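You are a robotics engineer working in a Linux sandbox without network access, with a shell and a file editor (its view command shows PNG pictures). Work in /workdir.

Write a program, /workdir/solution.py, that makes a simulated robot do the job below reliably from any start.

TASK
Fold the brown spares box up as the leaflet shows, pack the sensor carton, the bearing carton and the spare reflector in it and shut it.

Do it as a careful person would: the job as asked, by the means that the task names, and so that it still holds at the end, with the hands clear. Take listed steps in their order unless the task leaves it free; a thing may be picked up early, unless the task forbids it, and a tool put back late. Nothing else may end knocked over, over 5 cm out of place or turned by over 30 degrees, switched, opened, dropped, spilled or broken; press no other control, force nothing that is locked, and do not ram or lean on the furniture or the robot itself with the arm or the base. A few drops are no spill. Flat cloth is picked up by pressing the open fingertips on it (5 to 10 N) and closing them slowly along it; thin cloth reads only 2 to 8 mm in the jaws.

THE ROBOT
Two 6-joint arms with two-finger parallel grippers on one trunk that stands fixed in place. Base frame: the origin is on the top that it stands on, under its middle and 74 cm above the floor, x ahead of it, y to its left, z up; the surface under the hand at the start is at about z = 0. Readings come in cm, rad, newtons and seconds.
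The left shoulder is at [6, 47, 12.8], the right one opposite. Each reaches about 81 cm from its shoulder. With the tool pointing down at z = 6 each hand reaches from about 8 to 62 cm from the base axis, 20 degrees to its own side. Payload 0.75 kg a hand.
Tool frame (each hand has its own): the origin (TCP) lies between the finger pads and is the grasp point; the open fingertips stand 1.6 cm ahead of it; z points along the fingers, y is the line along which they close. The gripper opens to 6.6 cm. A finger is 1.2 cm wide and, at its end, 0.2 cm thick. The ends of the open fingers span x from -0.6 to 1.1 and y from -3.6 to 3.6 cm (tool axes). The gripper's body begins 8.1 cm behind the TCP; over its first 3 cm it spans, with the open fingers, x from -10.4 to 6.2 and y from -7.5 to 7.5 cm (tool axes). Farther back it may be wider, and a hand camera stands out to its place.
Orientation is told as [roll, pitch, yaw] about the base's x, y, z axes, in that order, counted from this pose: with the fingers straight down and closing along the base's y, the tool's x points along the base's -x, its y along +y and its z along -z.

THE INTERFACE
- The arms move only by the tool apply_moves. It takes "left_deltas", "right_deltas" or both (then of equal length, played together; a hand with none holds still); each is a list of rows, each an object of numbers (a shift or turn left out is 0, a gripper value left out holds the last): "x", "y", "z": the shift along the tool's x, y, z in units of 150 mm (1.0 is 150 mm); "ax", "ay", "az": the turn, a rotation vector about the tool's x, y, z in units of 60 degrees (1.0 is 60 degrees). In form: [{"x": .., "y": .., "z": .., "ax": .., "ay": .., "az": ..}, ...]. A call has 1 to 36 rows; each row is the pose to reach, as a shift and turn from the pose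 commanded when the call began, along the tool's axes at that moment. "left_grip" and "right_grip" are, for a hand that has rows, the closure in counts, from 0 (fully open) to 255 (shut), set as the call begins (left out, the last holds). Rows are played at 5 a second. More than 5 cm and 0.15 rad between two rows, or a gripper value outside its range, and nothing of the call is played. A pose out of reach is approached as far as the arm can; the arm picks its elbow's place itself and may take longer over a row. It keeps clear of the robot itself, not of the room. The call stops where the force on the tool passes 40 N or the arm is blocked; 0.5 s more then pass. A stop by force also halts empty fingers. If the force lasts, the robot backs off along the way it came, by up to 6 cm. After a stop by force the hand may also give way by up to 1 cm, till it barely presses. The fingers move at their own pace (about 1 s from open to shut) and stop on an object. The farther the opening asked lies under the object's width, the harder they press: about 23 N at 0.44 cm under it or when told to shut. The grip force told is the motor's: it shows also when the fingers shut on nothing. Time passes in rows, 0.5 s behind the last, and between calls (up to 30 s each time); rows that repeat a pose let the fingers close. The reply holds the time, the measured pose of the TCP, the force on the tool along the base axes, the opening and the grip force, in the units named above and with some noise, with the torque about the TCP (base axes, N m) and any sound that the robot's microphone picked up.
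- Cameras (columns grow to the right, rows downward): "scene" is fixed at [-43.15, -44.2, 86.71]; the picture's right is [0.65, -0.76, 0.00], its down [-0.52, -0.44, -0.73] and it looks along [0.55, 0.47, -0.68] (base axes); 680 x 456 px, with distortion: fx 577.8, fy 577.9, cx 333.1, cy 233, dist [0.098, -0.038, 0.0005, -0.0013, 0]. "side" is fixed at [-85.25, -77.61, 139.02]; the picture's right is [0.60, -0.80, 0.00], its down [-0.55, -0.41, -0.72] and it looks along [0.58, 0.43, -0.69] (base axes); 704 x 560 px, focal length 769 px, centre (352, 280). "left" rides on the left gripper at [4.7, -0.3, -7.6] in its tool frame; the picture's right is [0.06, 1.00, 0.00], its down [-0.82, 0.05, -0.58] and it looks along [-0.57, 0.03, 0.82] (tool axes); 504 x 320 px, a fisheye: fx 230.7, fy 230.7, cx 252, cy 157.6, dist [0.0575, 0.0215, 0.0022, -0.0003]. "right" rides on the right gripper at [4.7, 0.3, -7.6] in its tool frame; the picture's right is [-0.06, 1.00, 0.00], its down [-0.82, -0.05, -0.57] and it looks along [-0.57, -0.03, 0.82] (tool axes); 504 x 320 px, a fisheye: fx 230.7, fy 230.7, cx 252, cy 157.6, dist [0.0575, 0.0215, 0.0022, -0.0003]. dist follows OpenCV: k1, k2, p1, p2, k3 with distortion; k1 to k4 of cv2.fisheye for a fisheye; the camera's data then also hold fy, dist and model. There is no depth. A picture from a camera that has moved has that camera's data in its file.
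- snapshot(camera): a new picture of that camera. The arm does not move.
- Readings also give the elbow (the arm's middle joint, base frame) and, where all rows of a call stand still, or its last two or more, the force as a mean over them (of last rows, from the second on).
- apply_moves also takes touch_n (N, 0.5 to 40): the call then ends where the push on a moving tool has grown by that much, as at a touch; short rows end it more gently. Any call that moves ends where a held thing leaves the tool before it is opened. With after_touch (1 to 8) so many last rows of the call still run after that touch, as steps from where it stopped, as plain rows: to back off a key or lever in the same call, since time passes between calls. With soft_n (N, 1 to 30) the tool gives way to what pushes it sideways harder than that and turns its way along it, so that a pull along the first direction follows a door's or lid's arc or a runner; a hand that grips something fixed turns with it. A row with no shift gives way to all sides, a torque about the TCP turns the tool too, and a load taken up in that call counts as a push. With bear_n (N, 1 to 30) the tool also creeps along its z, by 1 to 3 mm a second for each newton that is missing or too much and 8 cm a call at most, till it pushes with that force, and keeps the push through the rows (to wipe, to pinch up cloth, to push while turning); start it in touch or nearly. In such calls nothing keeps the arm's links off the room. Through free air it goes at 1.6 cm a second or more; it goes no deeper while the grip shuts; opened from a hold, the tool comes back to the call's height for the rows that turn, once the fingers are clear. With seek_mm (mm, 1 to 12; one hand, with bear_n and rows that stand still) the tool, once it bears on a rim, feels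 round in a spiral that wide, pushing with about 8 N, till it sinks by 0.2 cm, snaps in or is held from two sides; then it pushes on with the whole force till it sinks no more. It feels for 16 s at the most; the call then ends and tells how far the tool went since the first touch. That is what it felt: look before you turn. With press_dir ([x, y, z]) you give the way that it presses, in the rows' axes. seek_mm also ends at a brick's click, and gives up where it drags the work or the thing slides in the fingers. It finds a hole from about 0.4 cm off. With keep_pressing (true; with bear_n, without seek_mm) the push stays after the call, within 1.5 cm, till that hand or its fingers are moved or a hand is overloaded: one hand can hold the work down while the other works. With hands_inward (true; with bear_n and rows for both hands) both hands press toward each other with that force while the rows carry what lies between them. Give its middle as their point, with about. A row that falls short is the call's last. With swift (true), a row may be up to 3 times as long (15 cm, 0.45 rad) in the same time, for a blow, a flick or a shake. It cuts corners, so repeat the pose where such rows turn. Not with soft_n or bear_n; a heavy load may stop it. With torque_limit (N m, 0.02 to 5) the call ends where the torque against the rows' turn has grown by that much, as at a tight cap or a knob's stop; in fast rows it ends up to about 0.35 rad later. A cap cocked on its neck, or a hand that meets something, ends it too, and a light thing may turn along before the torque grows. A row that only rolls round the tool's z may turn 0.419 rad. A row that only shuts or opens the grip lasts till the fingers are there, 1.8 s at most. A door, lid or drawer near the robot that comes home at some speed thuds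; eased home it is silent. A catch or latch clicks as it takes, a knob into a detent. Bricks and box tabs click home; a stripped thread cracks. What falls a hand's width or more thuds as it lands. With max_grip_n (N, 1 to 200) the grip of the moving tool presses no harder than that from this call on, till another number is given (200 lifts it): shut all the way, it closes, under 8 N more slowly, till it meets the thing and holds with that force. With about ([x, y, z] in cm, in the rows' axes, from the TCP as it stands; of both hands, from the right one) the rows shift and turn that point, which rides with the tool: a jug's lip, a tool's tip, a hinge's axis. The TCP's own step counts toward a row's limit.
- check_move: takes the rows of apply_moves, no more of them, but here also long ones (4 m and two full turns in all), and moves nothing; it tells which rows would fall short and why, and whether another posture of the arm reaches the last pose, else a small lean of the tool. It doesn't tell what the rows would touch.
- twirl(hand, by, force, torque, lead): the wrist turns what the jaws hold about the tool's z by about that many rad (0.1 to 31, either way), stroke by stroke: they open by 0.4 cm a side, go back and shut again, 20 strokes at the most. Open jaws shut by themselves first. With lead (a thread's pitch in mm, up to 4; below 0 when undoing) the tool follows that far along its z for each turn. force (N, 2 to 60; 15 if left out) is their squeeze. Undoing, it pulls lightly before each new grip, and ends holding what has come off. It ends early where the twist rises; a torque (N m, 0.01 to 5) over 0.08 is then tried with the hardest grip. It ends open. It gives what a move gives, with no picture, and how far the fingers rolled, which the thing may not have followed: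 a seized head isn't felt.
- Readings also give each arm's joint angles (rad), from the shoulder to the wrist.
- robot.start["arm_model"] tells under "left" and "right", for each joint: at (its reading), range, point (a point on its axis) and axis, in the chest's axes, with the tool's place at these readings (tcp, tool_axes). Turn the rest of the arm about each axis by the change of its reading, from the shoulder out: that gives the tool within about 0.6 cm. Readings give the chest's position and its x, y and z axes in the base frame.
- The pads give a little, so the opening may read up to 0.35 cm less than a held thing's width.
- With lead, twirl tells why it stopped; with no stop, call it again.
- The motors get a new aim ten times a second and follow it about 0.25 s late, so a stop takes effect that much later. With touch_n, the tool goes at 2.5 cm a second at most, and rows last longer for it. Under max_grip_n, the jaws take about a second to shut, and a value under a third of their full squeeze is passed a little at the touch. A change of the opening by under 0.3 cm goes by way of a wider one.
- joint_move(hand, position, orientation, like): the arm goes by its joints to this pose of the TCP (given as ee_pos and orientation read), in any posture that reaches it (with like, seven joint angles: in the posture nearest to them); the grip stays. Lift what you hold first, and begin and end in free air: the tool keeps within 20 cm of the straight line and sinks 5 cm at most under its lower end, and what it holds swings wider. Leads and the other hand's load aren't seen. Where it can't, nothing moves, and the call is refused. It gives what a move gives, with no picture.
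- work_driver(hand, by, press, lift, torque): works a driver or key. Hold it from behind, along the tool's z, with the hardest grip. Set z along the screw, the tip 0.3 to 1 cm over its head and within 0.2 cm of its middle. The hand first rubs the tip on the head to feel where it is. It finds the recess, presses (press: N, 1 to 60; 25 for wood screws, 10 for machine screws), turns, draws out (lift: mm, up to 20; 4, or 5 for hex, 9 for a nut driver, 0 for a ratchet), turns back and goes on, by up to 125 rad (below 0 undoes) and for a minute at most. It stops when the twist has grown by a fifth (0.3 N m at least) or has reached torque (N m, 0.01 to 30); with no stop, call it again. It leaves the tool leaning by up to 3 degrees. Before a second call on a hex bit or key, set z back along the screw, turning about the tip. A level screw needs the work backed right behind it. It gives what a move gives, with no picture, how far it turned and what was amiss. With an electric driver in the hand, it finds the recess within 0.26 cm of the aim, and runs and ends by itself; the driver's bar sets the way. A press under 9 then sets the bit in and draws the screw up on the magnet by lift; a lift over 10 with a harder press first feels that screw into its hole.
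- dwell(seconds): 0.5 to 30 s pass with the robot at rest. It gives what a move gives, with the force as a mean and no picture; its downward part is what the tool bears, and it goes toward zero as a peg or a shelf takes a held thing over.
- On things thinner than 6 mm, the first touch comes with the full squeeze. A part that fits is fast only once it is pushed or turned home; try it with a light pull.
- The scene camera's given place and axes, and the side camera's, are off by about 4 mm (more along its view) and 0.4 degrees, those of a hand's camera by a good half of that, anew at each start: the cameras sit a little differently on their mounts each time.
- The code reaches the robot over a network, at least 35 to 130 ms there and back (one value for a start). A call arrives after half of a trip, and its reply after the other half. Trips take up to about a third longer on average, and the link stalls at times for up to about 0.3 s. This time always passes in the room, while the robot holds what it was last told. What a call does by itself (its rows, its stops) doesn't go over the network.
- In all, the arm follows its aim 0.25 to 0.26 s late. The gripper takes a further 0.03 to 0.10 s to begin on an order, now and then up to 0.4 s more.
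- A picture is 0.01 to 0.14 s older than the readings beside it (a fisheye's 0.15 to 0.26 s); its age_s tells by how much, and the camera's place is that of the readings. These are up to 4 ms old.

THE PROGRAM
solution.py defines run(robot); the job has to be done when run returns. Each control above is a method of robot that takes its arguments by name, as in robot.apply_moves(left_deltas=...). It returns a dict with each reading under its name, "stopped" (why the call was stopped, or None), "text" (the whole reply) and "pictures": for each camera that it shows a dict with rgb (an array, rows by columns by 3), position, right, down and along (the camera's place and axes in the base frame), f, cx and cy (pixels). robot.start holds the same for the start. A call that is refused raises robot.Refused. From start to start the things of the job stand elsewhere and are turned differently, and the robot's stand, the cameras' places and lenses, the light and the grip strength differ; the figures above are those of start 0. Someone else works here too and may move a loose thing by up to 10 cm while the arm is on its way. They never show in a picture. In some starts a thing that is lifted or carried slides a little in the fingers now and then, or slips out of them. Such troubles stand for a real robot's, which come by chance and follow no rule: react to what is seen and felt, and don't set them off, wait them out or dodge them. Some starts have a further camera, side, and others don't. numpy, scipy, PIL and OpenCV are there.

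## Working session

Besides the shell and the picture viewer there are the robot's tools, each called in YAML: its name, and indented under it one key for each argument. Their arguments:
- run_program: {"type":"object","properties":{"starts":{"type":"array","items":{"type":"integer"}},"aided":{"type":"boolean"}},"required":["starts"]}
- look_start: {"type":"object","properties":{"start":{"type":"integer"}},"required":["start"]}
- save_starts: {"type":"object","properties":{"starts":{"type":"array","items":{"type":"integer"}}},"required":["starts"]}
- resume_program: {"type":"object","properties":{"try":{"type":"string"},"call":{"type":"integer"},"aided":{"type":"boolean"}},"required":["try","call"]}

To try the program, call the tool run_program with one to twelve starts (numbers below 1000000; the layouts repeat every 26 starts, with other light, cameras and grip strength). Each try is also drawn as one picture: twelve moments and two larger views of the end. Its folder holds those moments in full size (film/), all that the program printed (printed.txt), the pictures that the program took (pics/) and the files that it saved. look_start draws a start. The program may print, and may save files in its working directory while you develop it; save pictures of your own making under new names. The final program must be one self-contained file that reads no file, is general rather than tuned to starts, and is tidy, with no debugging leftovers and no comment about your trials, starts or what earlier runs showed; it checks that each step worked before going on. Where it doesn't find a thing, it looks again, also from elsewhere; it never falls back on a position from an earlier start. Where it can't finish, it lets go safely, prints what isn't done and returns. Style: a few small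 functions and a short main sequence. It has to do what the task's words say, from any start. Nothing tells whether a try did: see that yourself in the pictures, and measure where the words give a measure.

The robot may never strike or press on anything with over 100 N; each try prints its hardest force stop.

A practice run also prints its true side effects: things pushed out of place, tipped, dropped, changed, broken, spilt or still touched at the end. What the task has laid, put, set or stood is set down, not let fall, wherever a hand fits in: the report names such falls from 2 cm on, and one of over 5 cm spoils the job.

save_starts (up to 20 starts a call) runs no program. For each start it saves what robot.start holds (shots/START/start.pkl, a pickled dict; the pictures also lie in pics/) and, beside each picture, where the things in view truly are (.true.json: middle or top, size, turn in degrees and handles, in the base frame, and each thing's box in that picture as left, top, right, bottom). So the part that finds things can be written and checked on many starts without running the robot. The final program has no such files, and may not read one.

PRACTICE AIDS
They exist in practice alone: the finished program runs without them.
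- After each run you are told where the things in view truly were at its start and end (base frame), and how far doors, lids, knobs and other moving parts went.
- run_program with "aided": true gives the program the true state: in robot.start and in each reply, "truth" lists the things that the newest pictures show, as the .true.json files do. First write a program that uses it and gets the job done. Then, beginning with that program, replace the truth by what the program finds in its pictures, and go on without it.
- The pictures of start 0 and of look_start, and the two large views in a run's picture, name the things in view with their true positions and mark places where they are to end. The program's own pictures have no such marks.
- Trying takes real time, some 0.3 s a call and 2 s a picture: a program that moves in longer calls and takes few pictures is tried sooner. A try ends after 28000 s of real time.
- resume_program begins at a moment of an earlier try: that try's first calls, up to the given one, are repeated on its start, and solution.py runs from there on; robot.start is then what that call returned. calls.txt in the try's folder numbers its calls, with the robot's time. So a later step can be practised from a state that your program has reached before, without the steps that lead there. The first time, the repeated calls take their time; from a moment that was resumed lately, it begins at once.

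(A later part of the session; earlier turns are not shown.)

```bash
cd /workdir && cp -r src dev/src_075 && ls && wc -l src/*.py && cat mk
```

```text
C
L
S
dev
lg
lg2
mk
pics
runs
shots
solution.py
src
start0
tab.py
   93 src/a_arm.py
  120 src/b_hand.py
  264 src/c_eye.py
   87 src/d_job.py
  434 src/e_fold.py
  193 src/f_pack.py
   56 src/g_main.py
   93 src/z_dev.py
 1340 total
#!/usr/bin/env python3
"""mk [final] | mk UNTIL [RUNFOLDER STEP] [+exp]"""
import sys,pickle,glob
a=[x for x in sys.argv[1:] if x[0]!='+']; src=''.join(open(f).read() for f in sorted(glob.glob('/workdir/src/[a-y]_*.py')))
if a[:1]!=['final']:
    res=None
    if len(a)>1:
        f=open(glob.glob(f'/workdir/runs/{a[1]}')[0]+'/dat.pkl','rb')
        while True:
            d=pickle.load(f)
            if d[0]==int(a[2].split(':')[0]): res=pickle.dumps((int(a[2].split(':')[-1]),*d[1:])); print('resume at call',d[1]); break
    src+=open('/workdir/src/z_dev.py').read()+''.join(open(f'/workdir/dev/{x[1:]}.py').read() for x in sys.argv[1:] if x[0]=='+')+f'UNTIL={a[0] if a else 99}\nRESUME={res!r}\n'
open('/workdir/solution.py','w').write(src); compile(src,'s','exec')
```

```bash
cd /workdir && cat src/d_job.py src/g_main.py src/z_dev.py
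```

```text
class Job:
    """The robot, its two hands and what is known of the box."""

    def __init__(self, robot):
        self.robot, self.belief, self.clicks = robot, Belief(), 0
        self.left, self.right = Hand(self, 'left'), Hand(self, 'right')

    def take(self, reply):
        self.left.read(reply)
        self.right.read(reply)
        self.clicks += sum(line.count('click') for line in reply['text'].split('\n') if line.startswith('heard'))
        return reply

    def wait(self, seconds):
        self.take(self.robot.dwell(seconds=seconds))

    def move(self, goals, step=2.5, turn=0.1, gap=None, squeeze=200):
        """Leads the hands through their poses in step. Tells whether all that they held stayed in the jaws."""
        paths = {hand: [hand.goal()] for hand in goals}
        for ends in zip(*goals.values()):
            legs = [(path, path[-1], end) for path, end in zip(paths.values(), ends)]
            n = max(int(np.linalg.norm(change) / most) + 1 for _, a, b in legs
                    for change, most in ((b[0] - a[0], step), (turn_of(a[1].T @ b[1]), turn), (b[2] - a[2], 3)))
            for path, a, b in legs:
                path += [between(a, b, (k + 1) / n) for k in range(n)]
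        if not all(hand.reaches(goal) for hand in goals for goal in goals[hand]):
            raise Failed('a pose is out of reach')
        grips = {} if gap is None else {hand.side + '_grip': round(255 * (1 - gap / OPEN)) for hand in goals}
        done, kept = 1, True
        while done < len(path):
            rows = {hand.side + '_deltas': hand.rows(paths[hand][done:done + 36]) for hand in paths}
            reply = self.take(self.robot.apply_moves(**rows, **grips, **({'max_grip_n': squeeze} if grips else {})))
            done += 36
            if reply['stopped'] or 'short by' in reply['text']:
                for hand in self.left, self.right:  # a stop makes both arms aim at where they stand
                    paths.setdefault(hand, [hand.goal()] * len(path))
                    hand.settle(0.72 * hand.load)
                if 'left the tool' not in reply['text']:
                    raise Failed(reply['stopped'] or 'a move fell short')
                row = re.search(r'stopped in row (\d+)', reply['text'])
                done, kept = done - 37 + int(row[1]) if row else done, False
        return kept

    def angle(self, fold):
        return self.belief.state[FOLD[fold]]

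    def expect(self, angles):
        for fold, angle in angles.items():
            self.belief.state[FOLD[fold]] = angle

    def place(self):
        return self.belief.state[:3].copy()

    def at(self, tip, R=np.eye(3), finger=0.0, push=(0, 0, 0), place=None):
        """A pose given in the frame of the box, where it is or at another place (x, y, yaw)."""
        x, y, yaw = self.place() if place is None else place
        return pose(rz(yaw) @ tip + [x, y, 0], rz(yaw) @ R, finger, rz(yaw) @ push)

    def in_box(self, point):
        x, y, yaw = self.place()
        return rz(-yaw) @ (point - np.array([x, y, 0]))

    def picture(self, hand=None):
        """A new picture of a hand's camera, or of the scene camera."""
        name = hand.side if hand else 'scene'
        picture = dict(self.robot.snapshot(camera=name)['pictures'][name], name=name)
        if hand:
            picture.update(told=hand.told, joints=hand.joints())
        return dict(picture, kinds=card_and_bench(picture))

    def view(self, hand, goal, height=0):
        """A picture from this pose, with the jaws open and the arm at rest."""
        hand.over(goal, height, gap=OPEN)
        self.wait(0.5)
        hand.settle()
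        return self.picture(hand)

    def look(self, hand, tip, R, unsure=None):
        """Finds the box anew from a pose in its frame; unsure gives the angles that some folds may have."""
        for rise in (0, 0, 6, 12):
            before = self.place()
            pictures = [self.view(hand, self.at(tip + rise * Z, R), tip[2]), self.picture()]
            if self.belief.track(pictures, unsure or {}) and (np.abs(self.place() - before) < [3, 3, 12]).all():
                return
        raise Failed('the box was not recognised')


# ---------------------------------------------------------------------------------------------- the job

FIRST_VIEWS = {'right': [pose([17, -22, 15], rz(90)), pose([14, -16, 15], rz(10))],
               'left': [pose([18, 2, 15], rx(-10) @ rz(-90)), pose([16, -3, 15], rx(-22) @ rz(-10))]}
MORE_VIEWS = {'right': [pose([22, -18, 14], rz(165)), pose([23, -14, 6], ry(-30) @ rz(90)),
                        pose([11, -22, 6], ry(30) @ rz(90)), pose([22, -14, 12], rz(-60))],
              'left': [pose([22, -2, 12], rx(-10) @ rz(-165)), pose([16, -7, 7], rx(-5) @ rz(-30)),
                       pose([15, -2, 8], rx(-28))]}


def let_go(job):
    """Opens the hands, draws them back and parks them."""
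    for hand in job.left, job.right:
        for retreat in (lambda: hand.back_off(0.6), lambda: hand.grip(min(hand.gap + 1.5, OPEN) * (hand.gap > 0.1)),
                        lambda: hand.back_off(6), hand.settle, hand.park):
            try:
                retreat()
            except (Failed, job.robot.Refused):
                continue


def persist(job, step, *arguments):
    """Repeats a step till it finds its work done, and tells whether it came to that."""
    for _ in range(7):
        try:
            if step(job, *arguments):
                return True
        except (Failed, job.robot.Refused):
            let_go(job)
    return False


def clear_hands(job):
    job.left.park()
    job.right.park()
    return True


STEPS = [('finding the blank', clear_hands), ('finding the blank', calibrate, FIRST_VIEWS),
         ('placing the blank', slide_blank), ('placing the blank', calibrate, MORE_VIEWS),
         *(('the sides', fold_side, side) for side in SIDES),
         ('the ears', carry, EAR_PLACE), *(('the ears', fold_ear, ear) for ear in EARS),
         ('the front wall', crease_front), ('the front wall', carry, TURN_PLACE, FRONT_PLACE),
         ('the front wall', roll_front), ('the front wall', latch_front), ('the back wall', fold_back),
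         *(('the wings', step, wing) for wing in WINGS for step in (fold_wing, crimp_wing)), ('the flap', fold_flap),
         *((f'packing the {name}', pack, spare) for name, spare in SPARES.items()),
         ('shutting the lid', shut_lid), ('clearing the hands', clear_hands)]


def run(robot):
    job = Job(robot)
    for i, (_, *step) in enumerate(STEPS):
        if not persist(job, *step):
            let_go(job)
            print('Not done:', ', '.join(dict.fromkeys(name for name, *_ in STEPS[i:])))
            return


# ======== development add-on
import pickle, sys, time, traceback
np.set_printoptions(precision=2, suppress=True, linewidth=250)
_log = open('log.txt', 'w'); _dat = open('dat.pkl', 'wb'); _lk = open('looks.pkl', 'wb'); _raw = open('raw.pkl', 'wb')
def LOG(*a): print(*a, file=_log, flush=True)
SH = {'left side': ('S+', ('side', 1)), 'right side': ('S-', ('side', -1)), 'left front ear': ('FE+', ('front ear', 1)), 'right front ear': ('FE-', ('front ear', -1)), 'left back ear': ('BE+', ('back ear', 1)), 'right back ear': ('BE-', ('back ear', -1)), 'front wall': ('FW', 'front'), 'wall top': ('WT', 'top'), 'inner wall': ('IW', 'inner'), 'back wall': ('BW', 'back'), 'lid': ('LID', 'lid'), 'left lid wing': ('W+', ('wing', 1)), 'right lid wing': ('W-', ('wing', -1)), 'lid flap': ('FL', 'flap')}
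class D: calls = 0; T = {}; shown = {}; box = None; job = None; items = {}
def note(rep):
    for t in rep.get('truth') or []:
        if t['name'][17:] in SH and 'now' in t: D.T[SH[t['name'][17:]][0]] = t['now']
        elif t['name'] == 'brown spares box':
            yaw = t['yaw'] % 360 - 180; D.T['t'] = t['tilt']; D.box = np.r_[t['centre'][:2] + (rz(yaw) @ Y)[:2] * 8.15 * (1 - cos(t['tilt'])) * (1 if D.T.get('FW', 0) > 80 else -1), yaw]
        elif t['name'] in ('sensor carton', 'bearing carton', 'spare reflector', 'leaflet', 'spares tray'): D.items[t['name']] = (*t['centre'], t['yaw'], t['tilt'])
class Proxy:
    def __init__(s, r): s.r, s.start, s.Refused = r, r.start, r.Refused; note(r.start)
    def __getattr__(s, n):
        def f(**k):
            fr = [x for x in traceback.extract_stack()[:-1] if x.name not in ('go', 'move', 'wait', 'over', 'grip', 'back_off', '<lambda>', '<listcomp>')][-1]
            try: rep = getattr(s.r, n)(**k)
            except s.Refused as e: LOG('!! REFUSED', fr.name, fr.lineno, e); raise
            D.calls += 1; note(rep); D.at = f'{fr.name}:{fr.lineno}'
            if n == 'apply_moves': D.hands = [h for h in ('left', 'right') if h + '_deltas' in k]
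            return rep
        return f
_take = Job.take
def take(s, rep):
    _take(s, rep); o = []
    for h in getattr(D, 'hands', []):
        a = getattr(s, h); pickle.dump((D.calls, h, a.aim, a.told, a.way, a.wrench, rep[h + '_force'], rep[h + '_torque'], rep['stopped']), _raw); _raw.flush(); B = rz(-s.place()[2]); f = lambda v, n=1: ','.join(f'{x:.{n}f}' for x in v)
        o.append(f"{h[0]} {f(s.in_box(a.tip()))} e{f(B @ (a.tip() - a.goal()[0]))} F{f(B @ rep[h + '_force'], 0)} w{a.gap:.2f}/{a.squeeze:.0f}")
    if D.box is not None and np.abs((D.box - D.shown.get('box', 0)) / [.25, .25, 1.5]).max() > 1: o.append('box ' + ','.join(f'{x:.1f}' for x in D.box)); D.shown['box'] = D.box
    for k, v in D.T.items():
        if abs(v - D.shown.get(k, 0)) > 1.6: o.append(f'{k}={v:.0f}'); D.shown[k] = v
    for k, v in D.items.items():
        if np.abs((np.array(v) - D.shown.get(k, 0)) / [.3, .3, .3, 4, 4]).max() > 1: o.append(f'{k.replace("spares ", "")[:3]}{v}'.replace(' ', '')); D.shown[k] = np.array(v)
    LOG(' ', D.calls, D.at, *o)
    for l in rep['text'].split('\n'):
        if l and not l.startswith(('time_s', 'left_', 'right_', 'chest', 'left joints', 'right joints', 'stops so')): LOG('!!', D.calls, D.at, l[:130])
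    return rep
Job.take = take
_pic = Job.picture
def pic(s, hand=None):
    p = _pic(s, hand); p['call'] = D.calls; p['way'] = hand.way.copy() if hand else None; p['true'] = (D.box, dict(D.T), dict(D.items))
    pickle.dump(('pic', {k: cv2.imencode('.png', v)[1] if k == 'rgb' else v for k, v in p.items() if k != 'kinds'}, s.belief.state.copy()), _lk); _lk.flush()
    return p
Job.picture = pic
_fit = Belief.fit
def fit(s, pictures, *a):
    D.fit = r = _fit(s, pictures, *a)
    if sys._getframe(1).f_code.co_name != 'track': LOG('C', pictures[0]['name'], r[0], round(r[1], 2), s.state[:3] - (0 if D.box is None else D.box), (s.state[OFFSET.get(pictures[0]['name'], SLACK)] * 1000).round(), (s.state[SLACK] * 1000).round())
    return r
Belief.fit = fit
_track = Belief.track
def track(s, pictures, unsure):
    pickle.dump(('track', [p['call'] for p in pictures], unsure, s.state.copy(), s.spread.copy()), _lk); _lk.flush()
    ok = _track(s, pictures, unsure); T = dict(D.T); T['BW'] = T.get('BW', 0) - T.get('t', 0)
    LOG('V', D.calls, 'ok' if ok else 'LOST', D.fit[0], round(D.fit[1], 2), s.state[:3].round(1), '' if D.box is None else (s.state[:3] - D.box).round(1), *(f'{n}={s.state[FOLD[k]]:.0f}' + (f'/{T.get(n, 0):.0f}' if D.T else '') for n, k in [*SH.values(), ('t', 'floor')] if k in unsure or D.T and abs(s.state[FOLD[k]] - T.get(n, 0)) > 4))
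    return ok
Belief.track = track
_init = Failed.__init__
def finit(s, *a):
    D.fails = getattr(D, 'fails', 0) + 1
    if D.fails > MAXFAIL: raise SystemExit
    LOG('!! FAILED', D.calls, *[str(x)[:60] for x in a], [f'{x.name}:{x.lineno}' for x in traceback.extract_stack()[-5:-1]]); _init(s, *a)
Failed.__init__ = finit
MAXFAIL = 5
def run(robot):
    try: _run(robot)
    except SystemExit: LOG('## CUT')
def _run(robot):
    D.job = job = Job(Proxy(robot)); first = 0
    if RESUME:
        first, D.calls, job.belief.state, job.belief.spread, hands, extra, D.T = pickle.loads(RESUME); job.__dict__.update(extra); D.shown = dict(D.T)
        for h, d in zip((job.left, job.right), hands): h.__dict__.update(d)
    if 'experiment' in globals(): return experiment(job)
    for i, (name, *step) in list(enumerate(STEPS + [('end', lambda job: True)]))[first:]:
        pickle.dump((i, D.calls, job.belief.state, job.belief.spread, [{k: v for k, v in h.__dict__.items() if k != 'job'} for h in (job.left, job.right)], {k: v for k, v in job.__dict__.items() if k not in ('robot', 'belief', 'left', 'right')}, D.T), _dat); _dat.flush()
        LOG('#', i, D.calls, step[0].__name__, str(step[1:])[:20], time.strftime('%H:%M:%S'))
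        if i >= UNTIL: return
        D.n = 0
        def once(job, *a, f=step[0]):
            D.n += 1
            if D.n > (8 if f in (fold_side, slide_blank) else 3): raise SystemExit
            return f(job, *a)
        if not persist(job, once, *step[1:]):
            LOG('## GAVE UP'); let_go(job); print('Not done:', name); return
_spot = spot_spare
def spot_spare(job, picture, spare, *a):
    r = _spot(job, picture, spare, *a); n = [k for k in SPARES if SPARES[k] == spare][0]; t = D.items.get(n); p = 90 if 'bear' in n else 180
    LOG('S', D.calls, picture['name'], n[:3], None if r is None else r.round(1), '' if r is None or t is None else f'err {(r[:2] - t[:2]).round(1)} {(r[3] - t[3] + p / 2) % p - p / 2:.0f}')
    return r
```

```bash
cd /workdir && cat src/a_arm.py src/b_hand.py
```

```text
"""Folds the spares box as its leaflet shows, packs the three spares and shuts the lid.

Lengths are in cm, forces in N, joint angles in rad and all other angles in degrees.
"""
import re
from collections import namedtuple
from itertools import product

import cv2
import numpy as np
from scipy.spatial.transform import Rotation

X, Y, Z = np.eye(3)
DOWN = np.diag([-1.0, 1.0, -1.0])


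class Failed(Exception):
    """A step didn't work out."""


def cos(a):
    return np.cos(np.radians(a))


def sin(a):
    return np.sin(np.radians(a))


def turned(vector):
    return cv2.Rodrigues(np.asarray(vector, float))[0]


def turn_of(R):
    return Rotation.from_matrix(R).as_rotvec()


def rx(a):
    return turned(np.radians(a) * X)


def ry(a):
    return turned(np.radians(a) * Y)


def rz(a):
    return turned(np.radians(a) * Z)


# ---------------------------------------------------------------------------------------------- the arms

SHOULDER = {'left': np.array([6.0, 47.0, 12.8]), 'right': np.array([6.0, -47.0, 12.8])}
UPPER, BEND, FORE, HAND = np.hypot(6, 30), np.arctan2(6, 30), 30.0, 19.97
LOWEST, HIGHEST = np.array([-3, -1.78, 0.3, -3, 0.1, -3.05]), np.array([3, 1.2, 3.05, 3, 2.17, 3.05])
TIP, OPEN = np.array([0.3, 0.0, 1.6]), 6.6
STIFFNESS = np.array([65, 180, 130, 65, 125, 10.0])
SAG, FRICTION, LOAD_FRICTION, PLAY = np.array([[0, 13.7, 6.4, 31, 21.7, 0], [4.5, 1.9, 0, 3.4, 2, 5.6],
                                               [0, 7.1, 9.6, 7.4, 5.9, 0], [3, 0, 0, 6, 3, 2]]) / 1000


def links(q):
    """Upper arm, forearm, tool axes and joint axes at these joint angles."""
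    waist = turned(q[0] * Z)
    elbow = waist @ turned((q[1] + q[2]) * Y)
    rolled = elbow @ turned(q[3] * Z)
    R = rolled @ turned(q[4] * Y) @ turned(q[5] * Z)
    axes = np.array([Z, waist @ Y, waist @ Y, elbow @ Z, rolled @ Y, R @ Z])
    return UPPER * waist @ turned((q[1] + BEND) * Y) @ Z, FORE * elbow @ Z, R, axes


def forward(side, q):
    upper, fore, R, _ = links(q)
    return SHOULDER[side] + upper + fore + HAND * R @ Z, R


def inverse(side, p, R):
    wrist = p - HAND * R @ Z - SHOULDER[side]
    fold = np.arccos(np.clip((wrist @ wrist - UPPER ** 2 - FORE ** 2) / (2 * UPPER * FORE), -1, 1))
    waist = np.arctan2(wrist[1], wrist[0])
    lean = np.arctan2(np.hypot(*wrist[:2]), wrist[2]) - np.arctan2(FORE * np.sin(fold), UPPER + FORE * np.cos(fold))
    M = (turned(waist * Z) @ turned((lean + fold) * Y)).T @ R
    return np.array([waist, lean - BEND, fold + BEND, np.arctan2(M[1, 2], M[0, 2]),
                     np.arccos(np.clip(M[2, 2], -1, 1)), np.arctan2(M[2, 1], -M[2, 0])])


def lead(q, way, wrench):
    """How far the soft joints must be aimed past q to stand there, moving this way and pushing so."""
    upper, fore, R, axes = links(q)
    beyond = np.outer([1, 1, 0, 0, 0, 0], upper), np.outer([1, 1, 1, 0, 0, 0], fore)
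    weight = (np.cross(beyond[0] / 30 + beyond[1] / 31.5 + R @ [-0.03, 0, 0.214], -Z) * axes).sum(1)
    torque = np.cross(axes, sum(beyond) + R @ (HAND * Z + TIP)) @ wrench[:3] / 100 + axes @ wrench[3:]
    return torque / STIFFNESS - SAG * weight + way * (PLAY + FRICTION + LOAD_FRICTION * np.abs(weight))


def pose(tip, R=np.eye(3), finger=0.0, push=(0, 0, 0)):
    """A pose of the fingertips' middle, turned by R from straight down, with the wrench it exerts.

    The point that stands at tip and pushes lies finger cm along the tool's y."""
    R = R @ DOWN
    return np.array(tip, float) - finger * R @ Y, R, np.r_[push, np.cross(finger * R @ Y, push) / 100]


def between(a, b, share):
    return a[0] + share * (b[0] - a[0]), a[1] @ turned(share * turn_of(a[1].T @ b[1])), a[2] + share * (b[2] - a[2])


class Hand:
    """One arm. Poses are true ones: its joint offsets, sag and friction are made up for."""

    def __init__(self, job, side):
        self.job, self.side, self.way, self.wrench = job, side, np.zeros(6), np.zeros(6)
        self.read(job.robot.start)
        self.aim, self.q = (self.told[0] + 0.55 * Z, self.told[1]), self.joints()

    def read(self, reply):
        R = Rotation.from_euler('xyz', reply[self.side + '_orientation']).as_matrix() @ DOWN
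        self.told = np.array(reply[self.side + '_ee_pos'], float), R
        self.gap, self.squeeze = reply[self.side + '_opening'], reply[self.side + '_grasp_force']
        self.load = reply[self.side + '_force'][2]

    def joints(self):
        return inverse(self.side, *self.told) - PLAY * self.way

    def offset(self):
        return self.job.belief.state[OFFSET[self.side]]

    def tip(self, finger=0):
        """Where the middle of the fingertips is, or (+1, -1) one of them."""
        p, R = forward(self.side, self.joints() + self.offset())
        return p + R @ (TIP + finger * self.gap / 2 * Y)

    def goal(self):
        p, R = forward(self.side, self.q + self.offset())
        return p + R @ TIP, R, self.wrench

    def solve(self, goal):
        return inverse(self.side, goal[0] - goal[1] @ TIP, goal[1]) - self.offset()

    def reaches(self, goal, margin=0.0):
        q = self.solve(goal)
        return ((LOWEST + margin < q) & (q < HIGHEST - margin)).all()

    def near(self, tip, R):
        """The free pose at tip, drawn toward the middle of the arm's range as far as it takes to reach it."""
        out = (tip - SHOULDER[self.side]) * [1, 1, 0]
        pull = out * (35 / np.linalg.norm(out) - 1)
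        goals = [(tip + share * pull, R, np.zeros(6)) for share in np.linspace(0, 1, 30)]
        return next((goal for goal in goals if self.reaches(goal, 0.02)), goals[0])

    def rows(self, goals):
        """The rows of one call that lead through these poses."""
        (p0, R0), rows = self.aim, []
        for goal in goals:
            q = self.solve(goal)
            self.way, self.q, self.wrench = np.clip(self.way + (q - self.q) / 0.004, -1, 1), q, goal[2]
            p, R = forward(self.side, q + lead(q, self.way, self.wrench))
            shift, turn = p - self.aim[0], turn_of(self.aim[1].T @ R)
            share = 1 / max(1, np.linalg.norm(shift) / 4.8, np.linalg.norm(turn) / 0.145)
            self.aim = p, R = self.aim[0] + share * shift, self.aim[1] @ turned(share * turn)
            row = np.r_[R0.T @ (p - p0) / 15, turn_of(R0.T @ R) / np.radians(60)]
            rows.append(dict(zip(('x', 'y', 'z', 'ax', 'ay', 'az'), row.tolist())))
        return rows

    def settle(self, load=0.0):
        """Works out from the readings what the motors aim at, in free air or borne up by a load."""
        self.q, self.wrench = self.joints(), np.zeros(6)
        self.aim = forward(self.side, self.q + lead(self.q, self.way, np.r_[-load * Z, 0, 0, 0]))

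    def softness(self):
        """How far the fingertips yield upward per newton."""
        free, pressed = (forward(self.side, self.q + lead(self.q, 0, np.r_[f * Z, 0, 0, 0]))[0] for f in (0, 1))
        return (pressed - free)[2]

    def go(self, *goals, **how):
        """Moves through the poses; a long roll takes the way round that the wrist allows."""
        goals = list(goals or [self.goal()])
        q = self.solve(goals[0])
        if abs(q[5] - self.q[5]) > 2:
            goals.insert(0, ((self.goal()[0] + goals[0][0]) / 2, links((q + self.q) / 2)[2], self.wrench))
        return self.job.move({self: goals}, **how)

    def grip(self, gap, squeeze=200, rows=4):
        """Opens or shuts the jaws where they are."""
        self.go(*[self.goal()] * rows, gap=gap, squeeze=squeeze)

    def feel_down(self, goal, step):
        """Sinks to the pose in small steps. Tells whether it got there before it bore on something."""
        start = self.goal()
        for share in np.linspace(0, 1, int(np.linalg.norm(goal[0] - start[0]) / step) + 2)[1:]:
            self.go(between(start, goal, share))
            if self.load > 6:
                return False
        return True

    def back_off(self, distance, **how):
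        tip, R, _ = self.goal()
        self.go(self.near(tip - distance * R @ Z, R), **how)

    def over(self, goal, height, **how):
        """Travels at this height at least to above the pose, and down to it."""
        ends = [self.near(np.r_[tip[:2], max(tip[2], height)], R) for tip, R, _ in (self.goal(), goal)]
        if self.goal()[0][2] < height - 1:
            self.go(ends[0])
        self.go(ends[1], goal, **how)

    def park(self):
        if np.linalg.norm(self.goal()[0] - PARK[self.side][0]) > 4:
            self.over(PARK[self.side], 20)
            self.settle()


PARK = {'left': pose([32, 45, 22]), 'right': pose([27, -40, 24], rz(20))}
```

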